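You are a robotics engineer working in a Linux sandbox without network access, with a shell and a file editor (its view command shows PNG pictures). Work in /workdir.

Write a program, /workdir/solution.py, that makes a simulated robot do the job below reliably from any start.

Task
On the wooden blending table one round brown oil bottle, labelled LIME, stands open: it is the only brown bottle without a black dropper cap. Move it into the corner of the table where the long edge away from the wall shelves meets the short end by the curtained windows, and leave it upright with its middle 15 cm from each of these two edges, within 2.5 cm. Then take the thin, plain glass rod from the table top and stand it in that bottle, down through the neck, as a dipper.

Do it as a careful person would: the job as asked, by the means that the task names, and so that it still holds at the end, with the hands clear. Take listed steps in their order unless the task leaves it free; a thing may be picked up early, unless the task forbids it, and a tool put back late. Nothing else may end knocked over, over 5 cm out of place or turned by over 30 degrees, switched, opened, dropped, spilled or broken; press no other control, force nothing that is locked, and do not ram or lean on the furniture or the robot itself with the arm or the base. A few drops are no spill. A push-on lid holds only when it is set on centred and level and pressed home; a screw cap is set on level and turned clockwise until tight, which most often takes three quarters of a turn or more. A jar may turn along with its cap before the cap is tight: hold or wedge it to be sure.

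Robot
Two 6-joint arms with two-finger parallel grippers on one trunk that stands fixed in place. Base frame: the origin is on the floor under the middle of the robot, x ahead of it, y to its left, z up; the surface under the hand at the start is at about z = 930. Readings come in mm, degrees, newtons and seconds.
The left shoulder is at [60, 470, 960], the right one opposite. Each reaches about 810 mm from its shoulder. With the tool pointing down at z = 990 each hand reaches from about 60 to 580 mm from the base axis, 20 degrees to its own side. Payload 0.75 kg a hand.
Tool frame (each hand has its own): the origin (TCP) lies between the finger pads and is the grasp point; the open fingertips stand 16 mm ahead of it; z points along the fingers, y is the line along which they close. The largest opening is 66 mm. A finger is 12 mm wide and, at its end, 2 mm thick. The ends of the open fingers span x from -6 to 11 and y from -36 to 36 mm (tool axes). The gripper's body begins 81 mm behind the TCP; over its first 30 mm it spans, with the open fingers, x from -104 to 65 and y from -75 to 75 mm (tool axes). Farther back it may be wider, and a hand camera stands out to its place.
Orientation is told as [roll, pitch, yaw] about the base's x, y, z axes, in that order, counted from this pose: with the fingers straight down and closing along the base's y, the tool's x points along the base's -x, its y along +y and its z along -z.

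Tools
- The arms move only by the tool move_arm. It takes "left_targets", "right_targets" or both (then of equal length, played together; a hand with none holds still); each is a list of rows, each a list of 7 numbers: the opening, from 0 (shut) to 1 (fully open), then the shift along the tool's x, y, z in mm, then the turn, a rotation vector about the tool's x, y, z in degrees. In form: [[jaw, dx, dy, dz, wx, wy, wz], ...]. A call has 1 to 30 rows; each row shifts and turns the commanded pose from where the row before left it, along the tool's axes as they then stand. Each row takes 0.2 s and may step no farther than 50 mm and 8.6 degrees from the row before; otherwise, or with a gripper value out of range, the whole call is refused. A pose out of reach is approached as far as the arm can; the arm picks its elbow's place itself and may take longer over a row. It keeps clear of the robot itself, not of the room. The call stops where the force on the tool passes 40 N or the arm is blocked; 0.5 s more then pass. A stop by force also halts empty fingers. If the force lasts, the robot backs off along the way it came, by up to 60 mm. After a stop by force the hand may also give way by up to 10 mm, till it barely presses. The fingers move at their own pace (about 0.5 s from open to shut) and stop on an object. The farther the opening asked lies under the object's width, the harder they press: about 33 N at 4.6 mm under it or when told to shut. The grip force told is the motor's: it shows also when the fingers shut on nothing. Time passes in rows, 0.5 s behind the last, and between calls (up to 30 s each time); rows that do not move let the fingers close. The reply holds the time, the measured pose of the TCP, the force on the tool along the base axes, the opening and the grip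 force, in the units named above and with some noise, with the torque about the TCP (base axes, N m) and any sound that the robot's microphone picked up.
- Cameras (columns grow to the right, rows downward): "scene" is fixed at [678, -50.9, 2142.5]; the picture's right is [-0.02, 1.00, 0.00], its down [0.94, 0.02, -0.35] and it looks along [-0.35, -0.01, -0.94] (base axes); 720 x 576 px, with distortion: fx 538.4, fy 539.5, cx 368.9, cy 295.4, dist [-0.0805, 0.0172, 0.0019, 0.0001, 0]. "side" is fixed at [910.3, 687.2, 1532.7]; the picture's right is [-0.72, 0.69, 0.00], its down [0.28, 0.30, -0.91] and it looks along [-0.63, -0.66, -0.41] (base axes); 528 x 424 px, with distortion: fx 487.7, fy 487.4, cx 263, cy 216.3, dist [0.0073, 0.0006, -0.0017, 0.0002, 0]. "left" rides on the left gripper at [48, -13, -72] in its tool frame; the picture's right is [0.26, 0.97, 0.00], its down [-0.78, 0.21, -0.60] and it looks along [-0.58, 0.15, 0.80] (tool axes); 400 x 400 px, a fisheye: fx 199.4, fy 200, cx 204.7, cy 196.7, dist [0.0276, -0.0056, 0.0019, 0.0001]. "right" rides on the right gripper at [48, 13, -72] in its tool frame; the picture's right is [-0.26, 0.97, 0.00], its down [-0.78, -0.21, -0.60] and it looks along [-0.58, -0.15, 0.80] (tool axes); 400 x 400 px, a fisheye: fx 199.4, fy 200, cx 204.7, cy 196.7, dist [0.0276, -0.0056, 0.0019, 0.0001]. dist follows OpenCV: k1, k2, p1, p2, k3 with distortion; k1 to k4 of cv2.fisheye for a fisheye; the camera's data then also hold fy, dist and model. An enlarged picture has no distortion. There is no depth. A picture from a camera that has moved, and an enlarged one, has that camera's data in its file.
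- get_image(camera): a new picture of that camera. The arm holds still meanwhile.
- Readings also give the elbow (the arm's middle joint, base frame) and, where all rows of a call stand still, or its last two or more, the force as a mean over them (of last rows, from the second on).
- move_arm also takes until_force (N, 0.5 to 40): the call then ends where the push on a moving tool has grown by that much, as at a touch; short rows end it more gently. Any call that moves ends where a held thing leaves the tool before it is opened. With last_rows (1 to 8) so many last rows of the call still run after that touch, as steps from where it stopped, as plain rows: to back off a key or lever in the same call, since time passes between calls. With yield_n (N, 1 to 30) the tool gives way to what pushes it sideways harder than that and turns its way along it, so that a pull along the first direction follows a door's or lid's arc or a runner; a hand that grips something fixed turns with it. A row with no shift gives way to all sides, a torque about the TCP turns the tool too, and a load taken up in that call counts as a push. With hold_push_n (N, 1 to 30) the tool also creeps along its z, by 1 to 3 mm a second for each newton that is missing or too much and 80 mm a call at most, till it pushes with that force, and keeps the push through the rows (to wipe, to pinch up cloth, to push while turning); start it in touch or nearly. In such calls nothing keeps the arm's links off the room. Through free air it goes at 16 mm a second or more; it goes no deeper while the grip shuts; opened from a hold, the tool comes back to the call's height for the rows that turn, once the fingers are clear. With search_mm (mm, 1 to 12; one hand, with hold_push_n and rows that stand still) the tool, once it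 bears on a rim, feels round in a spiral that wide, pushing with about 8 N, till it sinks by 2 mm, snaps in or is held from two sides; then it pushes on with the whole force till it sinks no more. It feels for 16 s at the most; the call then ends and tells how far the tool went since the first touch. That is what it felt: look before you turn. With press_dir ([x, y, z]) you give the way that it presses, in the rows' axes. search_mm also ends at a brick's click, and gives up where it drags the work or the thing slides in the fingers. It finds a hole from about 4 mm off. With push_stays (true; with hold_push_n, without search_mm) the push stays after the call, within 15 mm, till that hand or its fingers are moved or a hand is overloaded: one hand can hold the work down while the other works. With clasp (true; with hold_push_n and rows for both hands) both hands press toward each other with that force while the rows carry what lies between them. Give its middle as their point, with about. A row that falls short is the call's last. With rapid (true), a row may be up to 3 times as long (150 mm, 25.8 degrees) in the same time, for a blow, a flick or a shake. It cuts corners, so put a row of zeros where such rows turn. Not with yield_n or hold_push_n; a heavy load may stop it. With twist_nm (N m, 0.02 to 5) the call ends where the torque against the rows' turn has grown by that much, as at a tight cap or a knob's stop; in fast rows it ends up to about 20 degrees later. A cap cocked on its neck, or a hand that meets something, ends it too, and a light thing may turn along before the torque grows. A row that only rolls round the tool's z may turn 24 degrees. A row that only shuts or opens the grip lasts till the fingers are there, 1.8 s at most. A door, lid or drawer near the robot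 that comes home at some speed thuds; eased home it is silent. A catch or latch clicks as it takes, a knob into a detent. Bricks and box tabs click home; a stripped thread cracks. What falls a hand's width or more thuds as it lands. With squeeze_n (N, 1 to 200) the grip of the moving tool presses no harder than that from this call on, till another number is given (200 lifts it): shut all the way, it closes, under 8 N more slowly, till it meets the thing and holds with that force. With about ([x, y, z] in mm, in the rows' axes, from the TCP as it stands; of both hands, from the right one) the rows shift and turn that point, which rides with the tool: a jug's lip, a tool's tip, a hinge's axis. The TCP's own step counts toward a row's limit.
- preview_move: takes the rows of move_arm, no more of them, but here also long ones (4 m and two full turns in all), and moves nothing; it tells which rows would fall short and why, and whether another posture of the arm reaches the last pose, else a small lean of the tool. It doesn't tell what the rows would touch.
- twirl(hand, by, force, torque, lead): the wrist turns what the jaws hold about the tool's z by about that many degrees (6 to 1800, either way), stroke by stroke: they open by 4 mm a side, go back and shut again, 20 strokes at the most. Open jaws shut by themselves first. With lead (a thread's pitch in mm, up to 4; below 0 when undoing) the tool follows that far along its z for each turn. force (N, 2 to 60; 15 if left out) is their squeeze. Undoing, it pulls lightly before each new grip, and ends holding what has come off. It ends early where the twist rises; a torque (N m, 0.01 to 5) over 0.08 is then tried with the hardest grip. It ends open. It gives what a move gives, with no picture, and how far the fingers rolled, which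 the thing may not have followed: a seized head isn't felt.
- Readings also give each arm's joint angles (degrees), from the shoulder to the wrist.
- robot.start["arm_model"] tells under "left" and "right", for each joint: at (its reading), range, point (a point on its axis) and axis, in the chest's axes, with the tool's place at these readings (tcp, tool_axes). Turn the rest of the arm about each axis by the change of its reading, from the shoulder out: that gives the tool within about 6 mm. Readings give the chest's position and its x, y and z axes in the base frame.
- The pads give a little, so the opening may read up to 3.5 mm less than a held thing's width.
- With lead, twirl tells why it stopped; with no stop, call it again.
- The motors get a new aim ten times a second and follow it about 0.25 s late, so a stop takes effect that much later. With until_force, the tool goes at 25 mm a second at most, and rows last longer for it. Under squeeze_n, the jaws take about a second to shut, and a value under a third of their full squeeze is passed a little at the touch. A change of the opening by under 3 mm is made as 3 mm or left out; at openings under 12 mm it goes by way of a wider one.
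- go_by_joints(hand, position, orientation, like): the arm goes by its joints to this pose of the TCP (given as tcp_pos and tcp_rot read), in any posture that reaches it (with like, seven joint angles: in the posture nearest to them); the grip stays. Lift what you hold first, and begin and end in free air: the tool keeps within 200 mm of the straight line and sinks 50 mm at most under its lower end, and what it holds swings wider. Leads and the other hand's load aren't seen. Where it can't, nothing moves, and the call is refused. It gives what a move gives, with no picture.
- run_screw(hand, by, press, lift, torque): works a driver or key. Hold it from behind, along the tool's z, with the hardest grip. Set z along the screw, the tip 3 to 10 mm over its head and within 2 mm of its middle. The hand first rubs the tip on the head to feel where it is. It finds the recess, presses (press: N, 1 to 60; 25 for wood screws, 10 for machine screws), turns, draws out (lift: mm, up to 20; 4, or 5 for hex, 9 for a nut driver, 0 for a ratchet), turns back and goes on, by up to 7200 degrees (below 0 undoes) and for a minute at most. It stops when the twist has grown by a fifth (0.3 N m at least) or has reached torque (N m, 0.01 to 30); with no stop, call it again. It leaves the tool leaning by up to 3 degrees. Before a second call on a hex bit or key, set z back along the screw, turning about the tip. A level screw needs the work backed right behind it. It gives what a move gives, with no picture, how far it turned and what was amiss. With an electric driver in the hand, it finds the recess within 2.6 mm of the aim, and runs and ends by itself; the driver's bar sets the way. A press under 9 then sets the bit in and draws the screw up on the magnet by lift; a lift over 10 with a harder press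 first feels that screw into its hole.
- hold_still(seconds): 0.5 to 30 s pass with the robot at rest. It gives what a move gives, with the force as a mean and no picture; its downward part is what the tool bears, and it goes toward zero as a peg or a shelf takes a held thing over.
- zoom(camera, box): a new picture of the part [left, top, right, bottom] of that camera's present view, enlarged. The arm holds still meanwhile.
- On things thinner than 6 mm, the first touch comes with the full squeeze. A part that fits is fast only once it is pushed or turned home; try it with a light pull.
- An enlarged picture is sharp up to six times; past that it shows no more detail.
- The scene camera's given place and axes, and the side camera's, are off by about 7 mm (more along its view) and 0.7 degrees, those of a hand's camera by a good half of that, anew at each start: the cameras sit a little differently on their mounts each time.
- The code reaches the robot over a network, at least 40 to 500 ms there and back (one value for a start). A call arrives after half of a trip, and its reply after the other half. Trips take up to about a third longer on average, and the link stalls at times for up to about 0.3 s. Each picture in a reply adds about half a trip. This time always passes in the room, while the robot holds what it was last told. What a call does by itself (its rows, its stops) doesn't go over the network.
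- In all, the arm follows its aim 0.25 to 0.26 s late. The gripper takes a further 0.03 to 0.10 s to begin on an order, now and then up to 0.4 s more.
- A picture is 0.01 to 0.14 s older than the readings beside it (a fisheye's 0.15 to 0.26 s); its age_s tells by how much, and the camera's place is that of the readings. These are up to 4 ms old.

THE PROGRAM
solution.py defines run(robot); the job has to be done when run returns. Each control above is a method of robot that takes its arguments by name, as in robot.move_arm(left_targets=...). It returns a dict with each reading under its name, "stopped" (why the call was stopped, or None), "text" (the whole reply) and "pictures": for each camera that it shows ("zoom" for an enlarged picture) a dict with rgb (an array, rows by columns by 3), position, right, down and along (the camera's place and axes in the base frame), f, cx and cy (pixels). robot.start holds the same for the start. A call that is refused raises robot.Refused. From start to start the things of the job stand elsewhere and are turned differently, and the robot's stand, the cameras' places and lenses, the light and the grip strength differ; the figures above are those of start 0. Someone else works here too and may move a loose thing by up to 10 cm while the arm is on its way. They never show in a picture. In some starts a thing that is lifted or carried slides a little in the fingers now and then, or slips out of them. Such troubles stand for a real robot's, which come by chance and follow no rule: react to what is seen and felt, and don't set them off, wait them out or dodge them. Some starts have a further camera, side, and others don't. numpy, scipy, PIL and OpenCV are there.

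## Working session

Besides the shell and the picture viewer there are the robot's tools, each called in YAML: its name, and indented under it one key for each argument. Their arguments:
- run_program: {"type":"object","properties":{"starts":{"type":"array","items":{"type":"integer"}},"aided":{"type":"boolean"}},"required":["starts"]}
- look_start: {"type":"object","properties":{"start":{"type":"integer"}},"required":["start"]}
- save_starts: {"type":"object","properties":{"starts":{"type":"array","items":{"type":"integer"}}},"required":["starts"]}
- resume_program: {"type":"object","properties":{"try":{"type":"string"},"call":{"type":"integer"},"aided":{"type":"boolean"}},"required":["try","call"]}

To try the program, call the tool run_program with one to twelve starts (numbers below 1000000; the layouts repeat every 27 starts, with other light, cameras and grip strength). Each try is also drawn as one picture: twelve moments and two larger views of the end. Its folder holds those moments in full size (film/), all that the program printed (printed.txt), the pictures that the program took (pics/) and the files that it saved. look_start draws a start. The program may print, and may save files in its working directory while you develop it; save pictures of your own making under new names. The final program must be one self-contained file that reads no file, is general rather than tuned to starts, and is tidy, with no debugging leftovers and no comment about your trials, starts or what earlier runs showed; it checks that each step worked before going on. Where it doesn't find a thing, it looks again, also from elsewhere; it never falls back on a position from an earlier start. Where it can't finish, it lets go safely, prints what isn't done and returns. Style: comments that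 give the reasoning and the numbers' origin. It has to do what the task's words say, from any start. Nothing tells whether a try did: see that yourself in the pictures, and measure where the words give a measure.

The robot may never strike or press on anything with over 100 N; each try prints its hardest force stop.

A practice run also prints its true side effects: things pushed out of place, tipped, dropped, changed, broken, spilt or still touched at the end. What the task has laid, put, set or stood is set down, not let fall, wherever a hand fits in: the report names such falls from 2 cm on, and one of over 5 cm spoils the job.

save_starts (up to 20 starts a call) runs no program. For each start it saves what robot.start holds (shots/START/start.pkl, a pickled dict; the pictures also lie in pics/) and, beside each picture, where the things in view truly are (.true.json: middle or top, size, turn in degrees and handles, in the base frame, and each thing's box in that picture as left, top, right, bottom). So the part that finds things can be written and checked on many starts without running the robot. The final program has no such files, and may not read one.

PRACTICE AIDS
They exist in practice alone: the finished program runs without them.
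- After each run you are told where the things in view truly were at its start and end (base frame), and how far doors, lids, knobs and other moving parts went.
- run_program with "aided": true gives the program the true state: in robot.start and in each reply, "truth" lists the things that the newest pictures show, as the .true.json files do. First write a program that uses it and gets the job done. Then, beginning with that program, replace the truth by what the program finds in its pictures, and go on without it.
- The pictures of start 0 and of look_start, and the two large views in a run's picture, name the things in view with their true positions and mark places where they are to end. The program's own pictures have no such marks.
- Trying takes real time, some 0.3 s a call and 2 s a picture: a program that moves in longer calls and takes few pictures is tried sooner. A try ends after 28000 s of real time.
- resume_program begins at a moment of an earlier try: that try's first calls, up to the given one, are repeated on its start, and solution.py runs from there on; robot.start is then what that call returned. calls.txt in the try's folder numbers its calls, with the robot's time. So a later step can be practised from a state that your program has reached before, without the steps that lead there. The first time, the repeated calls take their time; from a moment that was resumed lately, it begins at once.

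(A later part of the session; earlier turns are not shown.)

View /workdir/v/a.png

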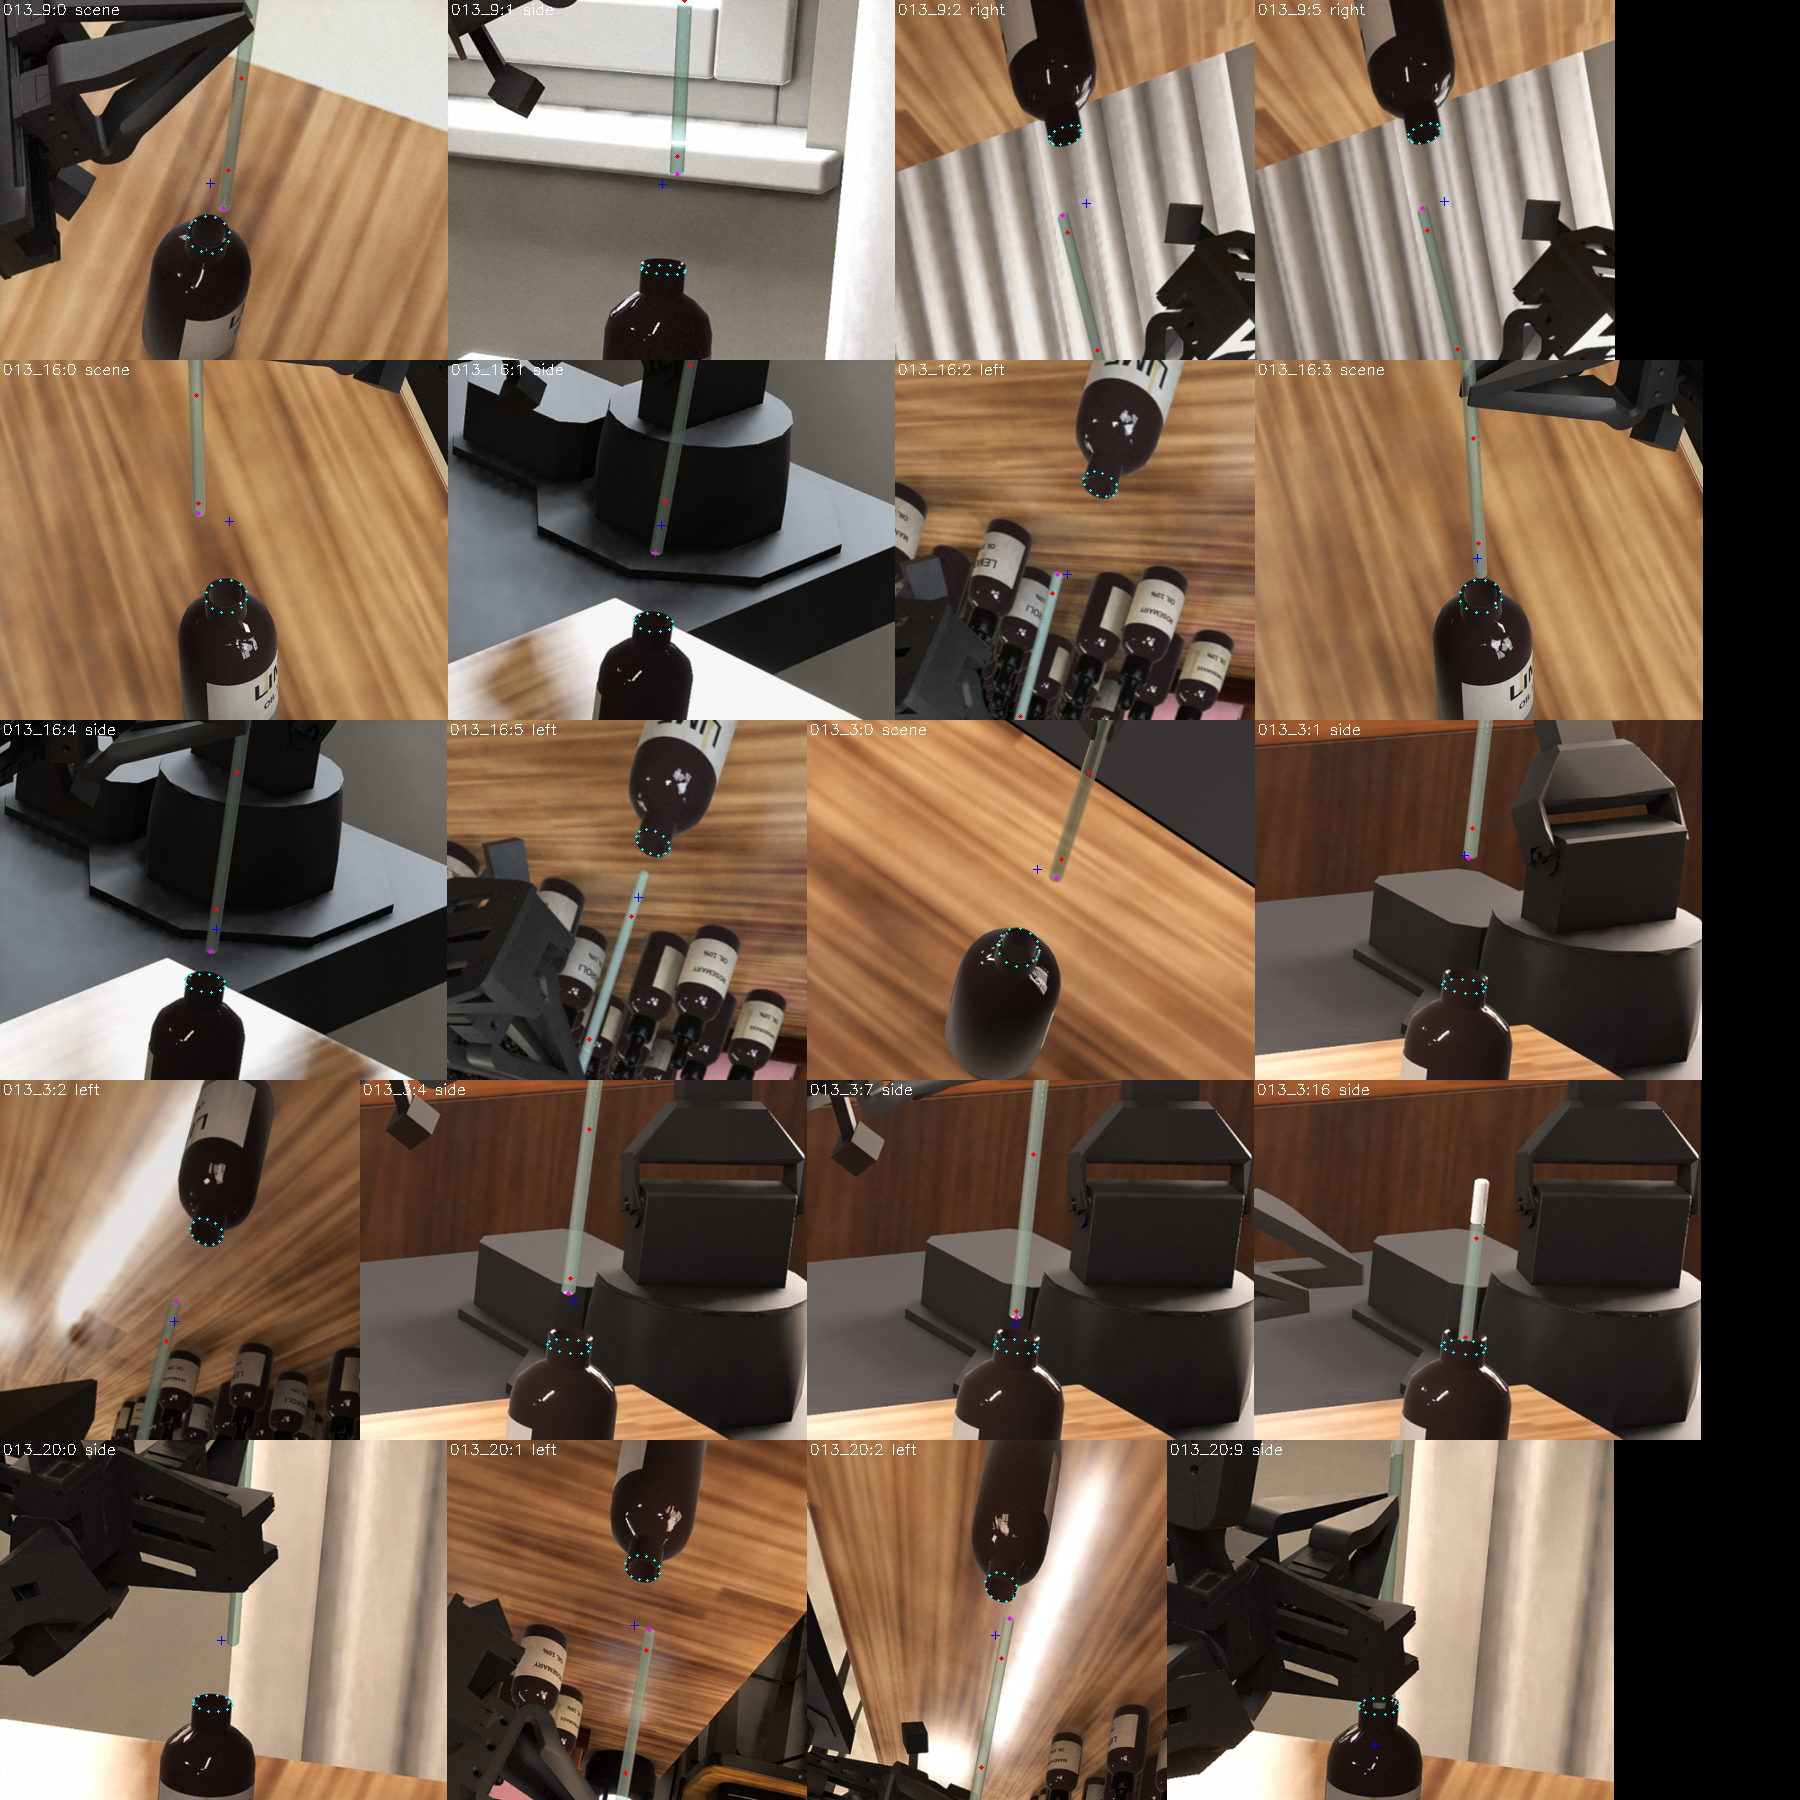

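```bash
cd /workdir && wc -l dev/p1.py dev/p2.py dev/p3.py dev/dbg.py && cat dev/p1.py
```

```text
  555 dev/p1.py
  194 dev/p2.py
  589 dev/p3.py
   26 dev/dbg.py
 1364 total
"""Move the open oil bottle into the table's corner and stand the glass rod in it.

The arms' readings are off by degrees and the bottle's neck leaves 4 mm of play,
so no reading is trusted alone. The table's wood grain is the common reference:
each picture is matched to a map of the grain, which tells where its camera, and
with it the hand, truly is. The rod is then steered by its picture against the
neck's, seen from two sides.

Lengths are in mm and angles in degrees. A pose is a pair (position, tool axes).
"""
import cv2
import numpy as np
from scipy.ndimage import map_coordinates
from scipy.spatial.transform import Rotation

TABLE_Z = 930.0         # given with the task
INSET = 150.0           # the bottle's middle from both edges, as asked

# The bottle's outline (height, radius), measured in enlarged pictures.
PROFILE = np.array([[0, 23], [62, 23], [68, 22], [72, 20], [76, 16.4], [80, 9.5], [93, 9.5]])
MOUTH = 93.0            # height of its rim
FLOOR = 7.0             # height of its floor inside
CAPPED = 132.0          # the tallest neighbours: bottles with dropper caps, 129 high
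ROD_LENGTH = 160.0
ROD_RADIUS = 3.0
FULL_OPENING = 66.0

UP = np.array([0.0, 0.0, 1.0])
DOWN = np.diag([-1.0, 1.0, -1.0])       # tool axes at orientation [0, 0, 0]

# A grid on the table over all that the arms can reach.
CELL = 2.0
GRID = np.stack(np.meshgrid(np.arange(150, 830, CELL), np.arange(-650, 590, CELL), [TABLE_Z],
                            indexing="ij"), -1)[:, :, 0]


# ---------------------------------------------------------------- geometry

def norm(v):
    return np.linalg.norm(v, axis=-1)


def unit(v):
    return v / norm(v)[..., None]


def turned(rotvec):
    return Rotation.from_rotvec(rotvec, degrees=True).as_matrix()


def rotvec(matrix):
    return Rotation.from_matrix(matrix).as_rotvec(degrees=True)


def heading(yaw):
    return np.array([np.cos(np.radians(yaw)), np.sin(np.radians(yaw)), 0.0])


def bearing(v):
    return np.degrees(np.arctan2(v[1], v[0]))


def aim(yaw, tilt):
    """Tool axes with the fingers raised by tilt from straight down, toward yaw."""
    return turned([0, 0, yaw]) @ turned([0, -tilt, 0]) @ DOWN


def lattice(*axes):
    return np.stack(np.meshgrid(*axes, indexing="ij"), -1).reshape(-1, len(axes))


def span(reach, step):
    return np.arange(-reach, reach + step / 2, step)


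def peak(score):
    return np.unravel_index(np.argmax(score), score.shape)


def blur(image, sigma):
    return cv2.GaussianBlur(image, (0, 0), sigma)


def ramp(value, low, high):
    return np.clip((value - low) / (high - low), 0, 1)


def ring(inner, outer):
    """A kernel that takes the mean over a ring of grid cells."""
    k = span(np.ceil(outer / CELL), 1) * CELL
    radius = np.hypot(*np.meshgrid(k, k))
    kernel = ((radius >= inner) & (radius <= outer)).astype(np.float32)
    return kernel / kernel.sum()


# ---------------------------------------------------------------- pictures

class View:
    """A picture, its camera, and three measures of what each pixel looks like."""

    def __init__(self, picture):
        self.pos = np.array(picture["position"], float)
        axes = np.array([picture["right"], picture["down"], picture["along"]]).T
        self.rot = Rotation.from_matrix(axes).as_matrix()
        self.focal = np.array([picture["f"], picture.get("fy", picture["f"])])
        self.centre = np.array([picture["cx"], picture["cy"]])
        self.dist = picture.get("dist")
        self.fisheye = picture.get("model") == "fisheye"
        self.hand = None
        self.rgb = np.asarray(picture["rgb"], np.float32)
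        r, g, b = cv2.split(blur(self.rgb, 0.6) + 4)
        # The table is orange, or white where it mirrors a lamp; the bottles'
        # own white glints are too small to pass the opening.
        # Set against its brightest neighbour, a pixel half on a bottle counts half.
        self.wood = (ramp(r, 55, 95) * ramp(r / b, 1.25, 1.55) * ramp(g / b, 1.02, 1.12)
                     * ramp(r / cv2.dilate(r, np.ones((5, 5))), 0.45, 0.85))
        white = ramp(np.minimum(g, b), 120, 180) * (g > 0.8 * r)
        self.table = np.maximum(self.wood, cv2.morphologyEx(white, cv2.MORPH_OPEN, np.ones((7, 7))))
        # The rod is the one thing here that is at least as green as it is red.
        self.glass = (ramp(g / r, 0.75, 1.05) * ramp(g, 35, 80)
                      * (1 - 0.7 * ramp(np.minimum(g, b), 225, 250)))

    def project(self, points):
        """The pixels of points, and whether they are in plain view."""
        local = (points - self.pos) @ self.rot
        x, y, z = np.moveaxis(local, -1, 0)
        if self.fisheye:
            radius = np.hypot(x, y) + 1e-9
            angle = np.arctan2(radius, z)
            gain = angle * np.polyval([*self.dist[::-1], 1], angle ** 2) / radius
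            x, y = x * gain, y * gain
            seen = angle < np.radians(60)       # the image circle
        else:
            x, y = x / np.maximum(z, 1), y / np.maximum(z, 1)
            square = x * x + y * y
            seen = (z > 1) & (square < 3)
            if self.dist is not None:
                k1, k2, p1, p2, k3 = self.dist
                gain = np.polyval([k3, k2, k1, 1], square)
                x, y = (x * gain + 2 * p1 * x * y + p2 * (square + 2 * x * x),
                        y * gain + 2 * p2 * x * y + p1 * (square + 2 * y * y))
        pixels = np.stack([x, y], -1) * self.focal + self.centre
        seen &= ((pixels > 0) & (pixels < np.array(self.rgb.shape[1::-1]) - 1)).all(-1)
        if self.hand is not None:
            # A hand's own fingers hide what lies beside their gap.
            place, axes, opening = self.hand
            ray = local @ axes.T
            at_tips = place + ray * ((TIP_Z - place[2]) / np.maximum(ray[..., 2:], 1e-3))
            seen &= (at_tips[..., 0] > 13) | (abs(at_tips[..., 1]) < opening / 2 - 2)
        return pixels, seen

    def sample(self, image, points):
        """The image's values at points (0 where unseen), and where they are seen."""
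        pixels, seen = self.project(points)
        return map_coordinates(image, [pixels[..., 1], pixels[..., 0]], order=1) * seen, seen

    def is_sharp_at(self, points):
        """Whether a pixel there is under 3 mm wide, half the rod's width."""
        return norm(points - self.pos) < 3 * self.focal[0]


class GrainMap:
    """The table's wood grain on GRID, as the scene camera places it."""

    PATCH = (12, 18)    # half sizes in cells; longer along the grain, which tells less that way

    def __init__(self):
        self.total = np.zeros(GRID.shape[:2], np.float32)
        self.weight = np.zeros(GRID.shape[:2], np.float32)

    @staticmethod
    def grain(view):
        """The grain's streaks, freed of light and shade, and how finely they are seen."""
        pixels, seen = view.project(GRID)
        a, b = np.gradient(pixels, axis=(0, 1))
        fineness = abs(a[..., 0] * b[..., 1] - a[..., 1] * b[..., 0]) / (np.hypot(norm(a), norm(b)) + 1e-9)
        sigma = 0.4 * np.median(fineness[seen]) if seen.any() else 0
        colour = cv2.remap(blur(view.rgb, max(sigma, 0.3)), pixels.astype(np.float32), None, cv2.INTER_LINEAR)
        r, g, b = cv2.split(colour + 4)
        wood = seen & (r > 60) & (r > 1.08 * g) & (r > 1.3 * b) & (fineness > 0.22)
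        wood = cv2.erode(wood.astype(np.float32), np.ones((5, 5)))

        def mean(image, width):
            return blur(image * wood, width) / (blur(wood, width) + 1e-4)

        streaks = mean(np.log(g), 0.8) - mean(np.log(g), 5)
        streaks /= np.sqrt(mean(streaks ** 2, 10) + 0.02 ** 2)
        return np.clip(streaks, -2.5, 2.5) * wood, wood * np.minimum(fineness, 1).astype(np.float32)

    def add(self, view):
        streaks, weight = self.grain(view)
        self.total += streaks * weight ** 2
        self.weight += weight ** 2

    def match_patches(self, view, reach):
        """Yield, for each patch of the view: its correlation with the map over shifts
        of up to reach cells, the best shift, how a turn and a shift of the camera
        move the patch, and how firmly its texture fixes each direction."""
        streaks, weight = self.grain(view)
        known = np.pad(self.total / (self.weight + 1e-4), reach)
        slopes = np.stack(np.gradient(streaks), -1)
        hx, hy = self.PATCH
        for i in range(hx, GRID.shape[0] - hx, hx):
            for j in range(hy, GRID.shape[1] - hy, hy):
                patch = np.s_[i - hx:i + hx + 1, j - hy:j + hy + 1]
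                if (weight[patch] > 0).mean() < 0.6 or (self.weight[patch] > 0).mean() < 0.4:
                    continue
                window = known[i - hx:i + hx + 1 + 2 * reach, j - hy:j + hy + 1 + 2 * reach]
                fit = cv2.matchTemplate(window, streaks[patch], cv2.TM_CCORR_NORMED)
                a, b = peak(fit)
                shift = np.array([a, b], float) - reach
                if 0 < a < 2 * reach and 0 < b < 2 * reach:
                    q = fit[a - 1:a + 2, b - 1:b + 2]
                    mixed = (q[0, 0] + q[2, 2] - q[0, 2] - q[2, 0]) / 4
                    bend = [[q[0, 1] + q[2, 1] - 2 * q[1, 1] - 1e-4, mixed],
                            [mixed, q[1, 0] + q[1, 2] - 2 * q[1, 1] - 1e-4]]
                    slope = [(q[2, 1] - q[0, 1]) / 2, (q[1, 2] - q[1, 0]) / 2]
                    shift -= np.clip(np.linalg.lstsq(bend, slope)[0], -1, 1)
                ray = GRID[i, j] - view.pos
                motion = np.c_[np.eye(2), -ray[:2] / ray[2]] @ np.c_[np.cross(np.eye(3), ray).T, np.eye(3)]
                g = slopes[patch].reshape(-1, 2)
                firmness = np.linalg.cholesky(g.T @ g / (g ** 2).sum() + 0.02 * np.eye(2)).T
                yield fit, shift * CELL, motion, firmness * weight[patch].mean()

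    def locate(self, view, doubt_deg, doubt_mm):
        """Move the view's camera to where its grain lies on the map's. True if it does."""
        doubt = np.r_[[np.radians(doubt_deg)] * 3, [doubt_mm] * 3]
        random = np.random.default_rng(0)
        moved = np.zeros(6)     # like the steps below, in units of the doubt
        # 32 cells cover a 6 degree error at half a metre; the later rounds polish.
        for reach in (32, 8, 4):
            found = list(self.match_patches(view, reach))
            count = len(found)
            if count < 8:
                return False
            fits, shifts, motions, firmness = map(np.array, zip(*found))
            motions = motions * doubt
            trust = np.maximum(fits.max((1, 2)), 0.01) ** 2
            left, right = firmness @ motions, np.einsum("nij,nj->ni", firmness, shifts)

            def solve(weights):
                return np.linalg.solve(np.einsum("n,nia,nib->ab", weights, left, left) + np.eye(6),
                                       np.einsum("n,nia,ni->a", weights, left, right) - moved)

            def agreement(step):
                at = np.rint(motions @ step / CELL).astype(int) + reach
                inside = ((at >= 0) & (at <= 2 * reach)).all(1)
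                return np.maximum(fits[np.arange(count), *(at * inside[:, None]).T], 0) * inside

            step = np.zeros(6)
            if reach > 8:
                # Many patches match a wrong streak at first: let triples of them vote.
                votes = [solve(np.bincount(random.choice(count, 3, p=trust ** 2 / (trust ** 2).sum()),
                                           minlength=count)) for _ in range(300)]
                step = max(votes, key=lambda s: (agreement(s) ** 2).sum() - 0.02 * s @ s)
            for _ in range(8):
                miss = norm(left @ step - right) / (1.5 if reach > 4 else 0.7)
                step = solve(4 * trust / (1 + miss ** 2) ** 2)
            moved += step
            view.rot = turned(np.degrees(step[:3] * doubt[:3])) @ view.rot
            view.pos = view.pos + step[3:] * doubt[3:]
        # Right matches correlate at about 0.85, chance ones at under 0.4.
        return (agreement(step) > 0.6).sum() >= max(8, 0.4 * count)


# ---------------------------------------------------------------- finding things

TIP_Z = 16.0            # the fingertips' place along the tool's z, given
TIP_X = (-1.7, 7.6)     # their ends' span along its x, as the hand cameras show it


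def camera_place(views, nominal, axes):
    """Where a hand's camera truly sits in the tool frame, from how it sees the open
    fingertips. Over several pictures the table shows all round them."""
    points, normals = [], []
    for side in (-1, 1):
        front, back = ([x, 33 * side, TIP_Z] for x in TIP_X)
        edges = [(front, back, [0, -side, 0]),
                 (front, [-5.5, 33 * side, -4], [-1, 0, 0]),
                 ([TIP_X[1], 35 * side, TIP_Z], [12.1, 42.3 * side, -4], [1, 0, 0])]
        for start, end, normal in edges:
            points += list(np.linspace(start, end, 11)[1:-1])
            normals += [normal] * 9
    light = np.mean([ramp(2 * v.rgb[..., 0] - v.rgb[..., 2], 70, 200) for v in views], 0)
    probe = View.__new__(View)
    probe.__dict__.update(vars(views[0]), pos=np.zeros(3), rot=axes, hand=None)
    place = nominal
    for reach, step, gap in ((14, 2, 2.0), (2, 0.4, 0.8)):
        places = place + lattice(*[span(reach, step)] * 3)
        contrast = sum(sign * probe.sample(light, points + sign * gap * np.array(normals) - places[:, None])[0]
                       for sign in (1, -1)).mean(1)
        place = places[np.argmax(contrast)]
    return place if contrast.max() > 0.3 else None


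def find_edge(views, share, start, yaw, swing, depths, stretch):
    """A straight edge of the table as (a point, the yaw of its inward normal), or None.
    It is sought at these depths from start along that normal, and followed over the
    stretch to the normal's left. share tells how much each cell looks like wood."""
    def lines(start, yaw, depths):
        return start + depths[:, None, None] * heading(yaw) + stretch[:, None] * heading(yaw + 90)

    def wood_step(yaw):
        return sum(sign * at_cells(share, lines(start, yaw, depths + sign * gap)).mean(1)
                   for sign in (1, -1) for gap in (2, 5, 8)) / 3

    def colour_step(yaw):
        total = 0
        for view in views:
            points = lines(start, yaw, span(10, 0.5))
            red, seen = view.sample(view.rgb[..., 0], points)
            colour = np.stack([red, view.sample(view.rgb[..., 2], points)[0]], -1)
            clear = seen.all(0) & view.is_sharp_at(points[0])
            total += norm(np.einsum("dsc,s->dc", colour[4:] - colour[:-4], clear))
        return total

    yaws = yaw + span(swing, 0.25)
    steps = np.array([wood_step(a) for a in yaws])
    if steps.max() < 0.2:
        return None
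    i, j = peak(steps)
    start, yaws = start + depths[j] * heading(yaws[i]), yaws[i] + span(1.5, 0.1)
    # The wood's colour bleeds over the edge, so the sharpest step nearby settles it.
    i, j = peak(np.array([colour_step(a) for a in yaws]))
    return start + span(9, 0.5)[j] * heading(yaws[i]), yaws[i]


def find_corner(views):
    """The table's corner, and the inward normals of its near edge and its left end. The
    robot stands at the long edge away from the shelves, with the curtains on its left."""
    wood, seen = np.sum([v.sample(v.wood, GRID) for v in views], 0)
    share = (wood / np.maximum(seen, 1)).astype(np.float32)
    near = find_edge(views, share, TABLE_Z * UP, 0, 12, np.arange(170.0, 480), np.arange(-350, 160, 4))
    if near is None:
        return None
    end = find_edge(views, share, near[0], near[1] - 90, 1, np.arange(-570.0, -50), np.arange(10, 280, 4))
    if end is None:
        return None
    normals = np.array([heading(near[1]), heading(end[1]), UP])
    return np.linalg.solve(normals, [near[0] @ normals[0], end[0] @ normals[1], TABLE_Z]), normals[:2]


def at_cells(image, points):
    cells = (points[..., :2] - GRID[0, 0, :2]) / CELL
    return map_coordinates(image, np.moveaxis(cells, -1, 0), order=1, mode="nearest")


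def see_through(views, height):
    """For each view, where it sees the table through a level at that height: nothing
    can stand there. Also where it could tell at all."""
    level = GRID + height * UP
    free, seen = np.swapaxes([np.multiply(v.sample(v.table, level), v.is_sharp_at(level)) for v in views], 0, 1)
    return free.astype(np.float32), seen


def across_sight(view, point):
    """The level and the rising direction across the line of sight to the point."""
    side = unit(np.cross(point - view.pos, UP))
    return np.array([side, unit(np.cross(side, point - view.pos))])


def outline(view, foot, lowest):
    """Points just in and outside the bottle's outline above a height, as the view sees
    it, from its foot; with weights that fall to both sides of the edge."""
    middle = foot + MOUTH / 2 * UP
    rays = middle - view.pos + lattice(span(42, 1.4), span(70, 1.4)) @ across_sight(view, middle)
    heights = np.arange(0, MOUTH + 0.5, 1.0)
    crossings = view.pos - foot + rays[:, None] * ((foot[2] + heights - view.pos[2]) / rays[:, 2:])[..., None]
    gaps = norm(crossings[..., :2]) - np.interp(heights, *PROFILE.T)
    nearest = gaps.argmin(1)
    gap, points = (a[np.arange(len(rays)), nearest] for a in (gaps, crossings))
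    keep = (abs(gap) < 4) & (points[:, 2] >= lowest)
    return points[keep], gap[keep] * np.exp(-gap[keep] ** 2 / 8)


def fit_outline(views, images, foot, reach, directions, lowest):
    """Shift the open bottle along two directions until the images are darkest just inside
    its outline, against just outside. Returns its foot and that contrast's mean."""
    for shifts in (span(reach, 2), span(2, 0.4)):
        feet = foot + lattice(shifts, shifts) @ directions
        contrast = 0
        for view, image in zip(views, images):
            points, weights = outline(view, foot, lowest)
            values, seen = view.sample(image, feet[:, None] + points)
            for sign in (1, -1):
                w = np.maximum(sign * weights, 0)
                contrast += sign * (values * w).sum(1) / ((seen * w).sum(1) + 0.05 * w.sum() + 1e-9)
        foot = feet[np.argmax(contrast)]
    return foot, contrast.max() / len(views)


def fit_bottle(views, foot, reach):
    """Where near foot the open bottle stands, and its contrast (1: table all round it)."""
    return fit_outline(views, [view.table for view in views], foot, reach, np.eye(2, 3), lowest=0)


def fit_neck(view, foot):
    """By how much an enlarged view has the bottle's neck and shoulder off, across its sight,
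    or None. Whatever is behind them, they are darker: by a log ratio of 0.3 to 1.5."""
    brightness = np.log(view.rgb[..., 1] + 8) - np.log(np.percentile(view.rgb[..., 1], 10) + 8)
    seen, contrast = fit_outline([view], [brightness], foot, 10, across_sight(view, foot + MOUTH * UP), lowest=58)
    note("   neck", np.round(seen - foot, 1), round(contrast, 2))
    return seen - foot if contrast > 0.25 else None


def bottle_candidates(views, on_table):
    """Places where something with a bottle's body and neck stands, with nothing on
    the neck, best first, each with a score up to 1. The levels follow PROFILE; at 104
    a dropper cap has its collar, at 116 its bulb."""
    body, neck, collar, bulb = (1 - see_through(views, h)[0].max(0) for h in (62, 85, 104, 116))

    def mean(level, inner, outer):
        return cv2.filter2D(level, -1, ring(inner, outer))

    capped = cv2.dilate(mean(np.maximum(collar, bulb), 0, 4), (ring(0, 16) > 0).astype(np.uint8))
    score = (mean(body, 12, 17) * mean(neck, 0, 4) * (1 - mean(body, 27, 33)) * (1 - mean(neck, 15, 21))
             * (1 - capped) * on_table)
    found = []
    for _ in range(3):
        cell = peak(score)
        found.append((score[cell], GRID[cell]))
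        score = score * (norm(GRID - GRID[cell]) > 35)
    return found


def obstacle_distance(views, on_table, bottle):
    """Each cell's distance to the things that stand on the table, but the open bottle.
    At a height of 66 every bottle still has its full width, and a loose dropper its collar."""
    free, seen = see_through(views, 66)
    taken = (free.max(0) < 0.5) & (seen.sum(0) >= 2) & on_table & (norm(GRID - bottle) > 28)
    taken = cv2.morphologyEx(taken.astype(np.uint8), cv2.MORPH_OPEN, (ring(0, 6) > 0).astype(np.uint8))
    # Blur eats about 3 mm into every outline.
    return cv2.distanceTransform(1 - taken, cv2.DIST_L2, cv2.DIST_MASK_PRECISE) * CELL - 3


def fit_lying_rod(views, middle, yaw, reach, swing):
    """Refine a lying rod's middle and direction; the direction returned points to its
    white end, the handle. Also the rod's contrast against the wood, up to 1."""
    def strips(middle, yaw, along, across, image):
        points = (middle + lattice(along, across) @ [heading(yaw), heading(yaw + 90)])
        values, seen = np.sum([np.multiply(v.sample(image(v), points), v.is_sharp_at(points)) for v in views], 0)
        return (a.reshape(len(along), -1).astype(np.float32) for a in (values / np.maximum(seen, 1), seen > 0))

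    def ridge(yaw):
        glass, seen = strips(middle, yaw, along, across, lambda v: v.glass)
        glass = cv2.blur(glass, (9, 1))
        # Flanks 7 mm to either side: clear of the rod, also in a slanting view.
        return glass - np.maximum(np.roll(glass, 14, 1), np.roll(glass, -14, 1)), seen

    along, across = span(ROD_LENGTH / 2 + reach + 10, 1), span(reach + 10, 0.5)
    best = (-1, None, None)
    for trial in yaw + span(swing, 0.5):
        contrast, seen = ridge(trial)
        contrast[:, :20] = contrast[:, -20:] = 0
        # A cell counts for the rod from a contrast of 0.15 on, else against it.
        score = cv2.blur((np.minimum(contrast, 0.5) - 0.15 + 0.2 * contrast) * seen, (1, int(ROD_LENGTH) + 1),
                         borderType=cv2.BORDER_CONSTANT)
        i, j = peak(score)
        if score[i, j] > best[0]:
            best = score[i, j], middle + along[i] * heading(trial) + across[j] * heading(trial + 90), trial
    score, middle, yaw = best
    green, _ = strips(middle, yaw, np.r_[-76:-63, 64:77], span(1, 1), lambda v: v.rgb @ np.float32([-1, 2, -1]))
    return middle, yaw if green[13:].mean() < green[:13].mean() else yaw + 180, score


def find_lying_rod(views, on_table):
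    """Search the whole table for a thin greenish line, then refine it."""
    level = GRID + ROD_RADIUS * UP
    glass, seen = np.sum([np.multiply(v.sample(v.glass, level), v.is_sharp_at(level)) for v in views], 0)
    glass = (glass / np.maximum(seen, 1)).astype(np.float32)
    line = lattice(*[span(40, 1) * CELL] * 2)
    best = (-1, None, None)
    for yaw in range(0, 180, 3):
        along, across = (line @ heading(a)[:2] for a in (yaw, yaw + 90))
        kernel = ((abs(along) < 75) * ramp(abs(across), 3, 1)).reshape(81, 81).astype(np.float32)
        mean = cv2.filter2D(glass, -1, kernel / kernel.sum())
        flanks = [np.roll(mean, np.rint(side * 4 * heading(yaw + 90)[:2]).astype(int), (0, 1)) for side in (1, -1)]
        score = (mean - np.maximum(*flanks)) * on_table
        if score.max() > best[0]:
            best = score.max(), level[peak(score)], yaw
    return fit_lying_rod(views, best[1], best[2], reach=25, swing=3)


def sight_rod(view, tip, axis, reach, mouth, free):
    """Find a rod near (tip, axis) that is free to be seen over this length from its tip, but
    for what is in the bottle. Returns two points on it and its lower end if that shows,
    each right but for its depth in this view; or None."""
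    side = across_sight(view, tip)[0]
    hidden = max(0.0, (mouth[2] + 4 - tip[2]) / axis[2])
    along = np.arange(hidden or -reach - 8, min(hidden + 80, free), 0.5)
    across = span(1.6 * reach + 10, 0.25)
    r, g, b = cv2.split(np.log(blur(view.rgb, 1) + 12))
    # Before wood the glass is less red, before grey more green: a rise of 0.1 to 0.3 either
    # way, against both flanks 5 mm off. Each row counts up to 1, so no stretch outvotes the rest.
    ridges = []
    for tint in (g - r, 2 * g - r - b):
        strip, seen = (a.reshape(len(along), -1) for a in view.sample(tint, tip + lattice(along, across) @ [axis, side]))
        middle, flank = cv2.blur(strip, (17, 3)), cv2.blur(strip, (9, 3))
        ridges.append((middle - np.maximum(np.roll(flank, 20, 1), np.roll(flank, -20, 1))) * seen)
    ridge = np.tanh(np.maximum(np.mean(ridges, 0), 0) / 0.12)
    rows = np.arange(len(along))
    sure = along > (hidden or min(reach, 12))
    pivot = along[sure].mean()

    def profile(lines):
        columns = (lines[:, :1] + lines[:, 1:] * (along - pivot) - across[0]) / 0.25
        return map_coordinates(ridge, [rows + 0 * columns, columns], order=1)

    # A line is its offset at the pivot and its slope.
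    lines = lattice(span(reach, 0.5), span(0.01 * reach + 0.04, 0.01))
    line = lines[np.argmax(profile(lines)[:, sure].mean(1))]
    lines = line + lattice(span(0.6, 0.1), span(0.015, 0.003))
    line = lines[np.argmax(profile(lines)[:, sure].mean(1))]
    contrast = profile(line[None])[0]
    level = contrast[sure].mean()
    if level < 0.4:
        return None

    def point(distance):
        return tip + distance * axis + (line[0] + line[1] * (distance - pivot)) * side

    # The rod ends where the contrast, summed from above, stops gaining on a third of its range.
    end = np.argmax(np.cumsum((contrast - 0.35)[::-1])[::-1])
    shows = not hidden and end > 10 and contrast[end - 10:end].mean() < 0.3 and contrast[end:end + 20].mean() > 0.5
    # Seen from above, the end face reaches beyond its own middle.
    sight = unit(view.pos - tip)
    beyond = 0.7 * ROD_RADIUS * sight[2] / norm(sight[:2])
    return point(along[sure][0]), point(along[-1]), point(along[end] + beyond) if shows else None, level


def triangulate_rod(sights, tip, axis, doubt, mouth):
    """The rod's tip and axis that fit the sights (camera place, what sight_rod gave), and the
    covariance of its level place where it is nearest the mouth. The guess holds within doubt."""
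    # Unknowns: the tip's shift, and the change of the axis along x and y.
    rows = list(np.diag(1 / np.r_[[doubt] * 3, [0.01 * doubt] * 2]))
    misses = [0.0] * 5
    for camera, (low, high, end, _) in sights:
        normal = unit(np.cross(low - camera, high - camera))
        for point in (low, high):
            distance = (point - tip) @ axis
            rows.append(np.r_[normal, distance * normal[:2]] / 0.5)     # a line is good to 0.5 mm
            misses.append((camera - tip - distance * axis) @ normal / 0.5)
        if end is not None:
            upward = np.cross(normal, unit(end - camera))
            rows.append(np.r_[upward, 0, 0] / 1.5)                      # its end to 1.5 mm
            misses.append((end - tip) @ upward / 1.5)
    rows, misses = np.array(rows), np.array(misses)
    weights = np.ones(len(rows))
    for _ in range(12):     # what misses by over 3 deviations loses its say
        covariance = np.linalg.inv(rows.T @ (weights[:, None] * rows))
        change = covariance @ rows.T @ (weights * misses)
        weights[5:] = 1 / (1 + ((rows @ change - misses)[5:] / 3) ** 4)
    worst = abs(rows @ change - misses)[5:].max(initial=0)  #D
    level = np.c_[np.eye(2, 3), max(0, mouth[2] - tip[2]) * np.eye(2)]
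    return tip + change[:3], unit(axis + np.r_[change[3:], 0]), level @ covariance @ level.T, worst
```

```bash
cd /workdir && cat dev/p2.py
```

```text
# ---------------------------------------------------------------- the arms

class Trouble(Exception):
    """A step did not work; its message tells what was seen or felt."""


def raised(pose, height):
    return pose[0] + height * UP, pose[1]


def hand_points(opening):
    """Points on a hand's surface in the tool frame. The body's size is given; the fingers
    flare toward it, and the camera and the wrist are rounded up."""
    fingers = [[x, side * y, TIP_Z - back] for back in (0, 16, 32, 54, 76) for side in (-1, 1)
               for x in (-2 - 0.2 * back, 8 + 0.2 * back) for y in (opening / 2, opening / 2 + 3 + 0.4 * back)]
    body = lattice(np.linspace(-104, 65, 8), np.linspace(-75, 75, 7), [-81, -111])
    camera = lattice([35, 65], [-30, 0, 30], [-60])
    wrist = lattice([-45, 0, 45], [-45, 0, 45], [-150, -200, -240])
    return np.vstack([fingers, body, camera, wrist])


class Arm:
    """One arm. Its poses are true ones, in the grain map's frame; the readings' error, as
    the last look showed it, is taken off on the way to the robot."""

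    def __init__(self, robot, name):
        self.robot, self.name = robot, name
        start = robot.start
        model = start["arm_model"][name]
        joints = np.array(model["point"])
        self.shoulder = joints[1] + start["chest position"]
        self.upper, self.fore = norm(joints[3] - joints[1]), norm(joints[5] - joints[3])
        self.wrist_to_tcp = norm(model["tcp"] - joints[5])
        self.shift, self.turn = np.zeros(3), np.eye(3)
        self.jaw = 1.0
        self.take(start)
        view = View(start["pictures"][name])
        self.camera_axes = self.reading[1].T @ view.rot
        self.camera_read = (view.pos - self.reading[0]) @ self.reading[1]
        self.camera_place = self.camera_read
        self.calibrated = False

    def take(self, reply):
        angles = reply[self.name + "_tcp_rot"]
        self.reading = (np.array(reply[self.name + "_tcp_pos"]),
                        Rotation.from_euler("xyz", angles, degrees=True).as_matrix() @ DOWN)
        self.width = reply[self.name + "_width"]
        self.force = np.array(reply[self.name + "_ft_force"])
        self.reply = reply  #D

    @property
    def pose(self):
        return self.reading[0] + self.shift, self.turn @ self.reading[1]

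    def holds(self, width):
        """Whether the shut fingers stand this far apart; the pads give by up to a good 10 %."""
        return self.jaw == 0 and 0.8 * width - 2 < self.width < width + 2

    def radial(self, point):
        return bearing(point - self.shoulder)

    def elbow_and_wrist(self, pose):
        """Their places as the readings would have them."""
        wrist = pose[0] - self.shift - self.wrist_to_tcp * pose[1][:, 2] @ self.turn
        line = wrist - self.shoulder
        length = norm(line)
        along = (self.upper ** 2 - self.fore ** 2 + length ** 2) / (2 * length)
        upward = unit(UP - line * line[2] / length ** 2)
        return self.shoulder + along * line / length + np.sqrt(max(self.upper ** 2 - along ** 2, 0)) * upward, wrist

    def slack(self, pose):
        """How far the pose is inside the arm's range, in mm of stretch; a joint's degree counts 2 to 3."""
        elbow, wrist = self.elbow_and_wrist(pose)
        line, forearm = wrist - self.shoulder, unit(wrist - elbow)
        straight = aim(bearing(line), np.degrees(np.arccos(-forearm[2])))
        local = straight.T @ self.turn.T @ pose[1]
        bend = np.degrees(np.arccos(np.clip(local[2, 2], -1, 1)))
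        rolls = max(abs(bearing(local[:, 2])), abs(bearing(local[2] * [-1, 1, 1])))
        # The arm's model allows a bend of 126 and rolls of 175 degrees; the readings' error
        # of up to 6 has to fit in. A nearly straight wrist would have to whirl round.
        return min(self.upper + self.fore - 12 - norm(line), norm(line[:2]) - 90,
                   3 * (119 - bend), 2 * (bend - 14), 3 * (166 - rolls))

    def between(self, start, end, step, turn):
        """Poses along a straight line; three at least, as a sudden step overshoots. The tool
        turns evenly relative to the arm's own plane, so never the long way round."""
        first, last = (turned([0, 0, -self.radial(p)]) @ axes for p, axes in (start, end))
        swing = rotvec(first.T @ last)
        angle = norm(swing) + abs(self.radial(end[0]) - self.radial(start[0]))
        count = int(max(3, np.ceil(norm(end[0] - start[0]) / step), np.ceil(angle / turn)))
        poses = []
        for part in np.arange(1, count + 1) / count:
            position = start[0] + part * (end[0] - start[0])
            poses.append((position, turned([0, 0, self.radial(position)]) @ first @ turned(part * swing)))
        return poses

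    def path(self, poses, step, turn):
        return [poses[0]] + [p for a, b in zip(poses, poses[1:]) for p in self.between(a, b, step, turn)]

    def send(self, rows):
        """Run the rows; returns why the robot stopped early, if it did."""
        for first in range(0, len(rows), 30):
            targets = [[float(value) for value in row] for row in rows[first:first + 30]]
            reply = self.robot.move_arm(**{self.name + "_targets": targets})
            self.take(reply)
            if reply["stopped"]:
                return reply["stopped"]
        return None

    def try_move(self, *poses, step=30.0):
        path = self.path([self.reading] + [(p - self.shift, self.turn.T @ axes) for p, axes in poses], step, 5.5)
        return self.send([[self.jaw, *((b[0] - a[0]) @ a[1]), *rotvec(a[1].T @ b[1])] for a, b in zip(path, path[1:])])

    def move(self, *poses, step=30.0):
        stopped = self.try_move(*poses, step=step)
        if stopped:
            raise Trouble(f"the {self.name} arm stopped: {stopped}")
        position, axes = self.pose
        if norm(position - poses[-1][0]) > 50 or norm(rotvec(axes.T @ poses[-1][1])) > 10:
            raise Trouble(f"the {self.name} arm fell short of its aim")

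    def settle(self, pose, level, upright, step=12.0):
        """Move there within these level and upright tolerances. Friction holds each joint back,
        the shoulder by up to 3 degrees, so every move adds what the readings still lack."""
        for _ in range(8):
            self.move(pose, step=step)
            miss = self.pose[0] - pose[0]
            note("  settle", self.name, np.round(miss, 1), np.round(rotvec(self.pose[1] @ pose[1].T), 1), self.force)
            if norm(miss[:2]) < level and abs(miss[2]) < upright:
                break

    def lower(self, pose, steer=False):
        """Go down until the table bears the tool, which it should at this pose."""
        stalled, height = 0, pose[0][2]
        # Friction takes up to 45 mm of the way before the tool follows. Near the table it
        # has long been following, and 10 mm more press with 5 to 10 N.
        while stalled < (10 if self.pose[0][2] < height + 4 else 50) and self.pose[0][2] > height - 6:
            above = self.pose[0][2] - height
            step = np.clip(above, 4, 8)
            stopped = self.try_move(raised(pose, above - step) if steer and above > 3 else raised(self.pose, -step))
            stalled = (stalled + step) * (self.pose[0][2] > height + above - 0.2 * step)
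            note("  lower", np.round(self.pose[0] - pose[0], 1), round(stalled), self.force)
            if stopped or (stalled >= 10 and self.force[2] > 25):
                break
        # Take most of the press off, or the hand would spring as it opens.
        self.try_move(raised(self.pose, min(stalled, 12) / 2))

    def set_opening(self, opening, rows=1):
        jaws = np.linspace(self.jaw, opening / FULL_OPENING, rows + 1)[1:]
        self.jaw = jaws[-1]
        self.send([[jaw, 0, 0, 0, 0, 0, 0] for jaw in jaws])

    def look(self, grain):
        """Take a picture and learn from the grain where the hand truly is. None if it can't be told."""
        self.take(self.robot.hold_still(seconds=0.5))       # a fisheye's picture is up to 0.26 s old
        view = View(self.robot.get_image(camera=self.name)["pictures"][self.name])
        position, axes = self.pose
        view.pos, view.rot = position + axes @ self.camera_place, axes @ self.camera_axes
        view.hand = (self.camera_place, self.camera_axes, self.width)
        if not grain.locate(view, doubt_deg=4, doubt_mm=15):
            note("  look failed", self.name)
            return None
        self.learn(view)
        return view

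    def learn(self, view):
        axes = view.rot @ self.camera_axes.T
        self.turn = axes @ self.reading[1].T
        self.shift = view.pos - axes @ self.camera_place - self.reading[0]
        note("  look", self.name, "at", np.round(self.pose[0]), "shift", np.round(self.shift, 1), "turn", np.round(rotvec(self.turn), 1))

    def calibrate(self, views):
        """Find the camera's true place from these views, the last of them taken where the hand is."""
        place = camera_place(views, self.camera_read, self.camera_axes)
        note("  camera", self.name, None if place is None else np.round(place - self.camera_read, 1))
        if place is not None:
            self.camera_place, self.calibrated = place, True
            for view in views:
                view.hand = (place, *view.hand[1:])
            self.learn(views[-1])

    def viewpoint(self, target, yaw, slope, distance):
        """The pose from which the camera looks along yaw and down by slope at the target.
        The view is clearest 8 degrees off the tool's z, short of the fingertips."""
        axes = aim(yaw, 90 - slope - 8)
        sight = np.cos(np.radians(slope)) * heading(yaw) - np.sin(np.radians(slope)) * UP
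        return target - distance * sight - axes @ self.camera_place, axes

    def volume(self, pose):
        """Points on the hand and along the forearm."""
        return np.vstack([pose[0] + hand_points(FULL_OPENING) @ pose[1].T,
                          np.linspace(*self.elbow_and_wrist(pose), 8) + self.shift])
```

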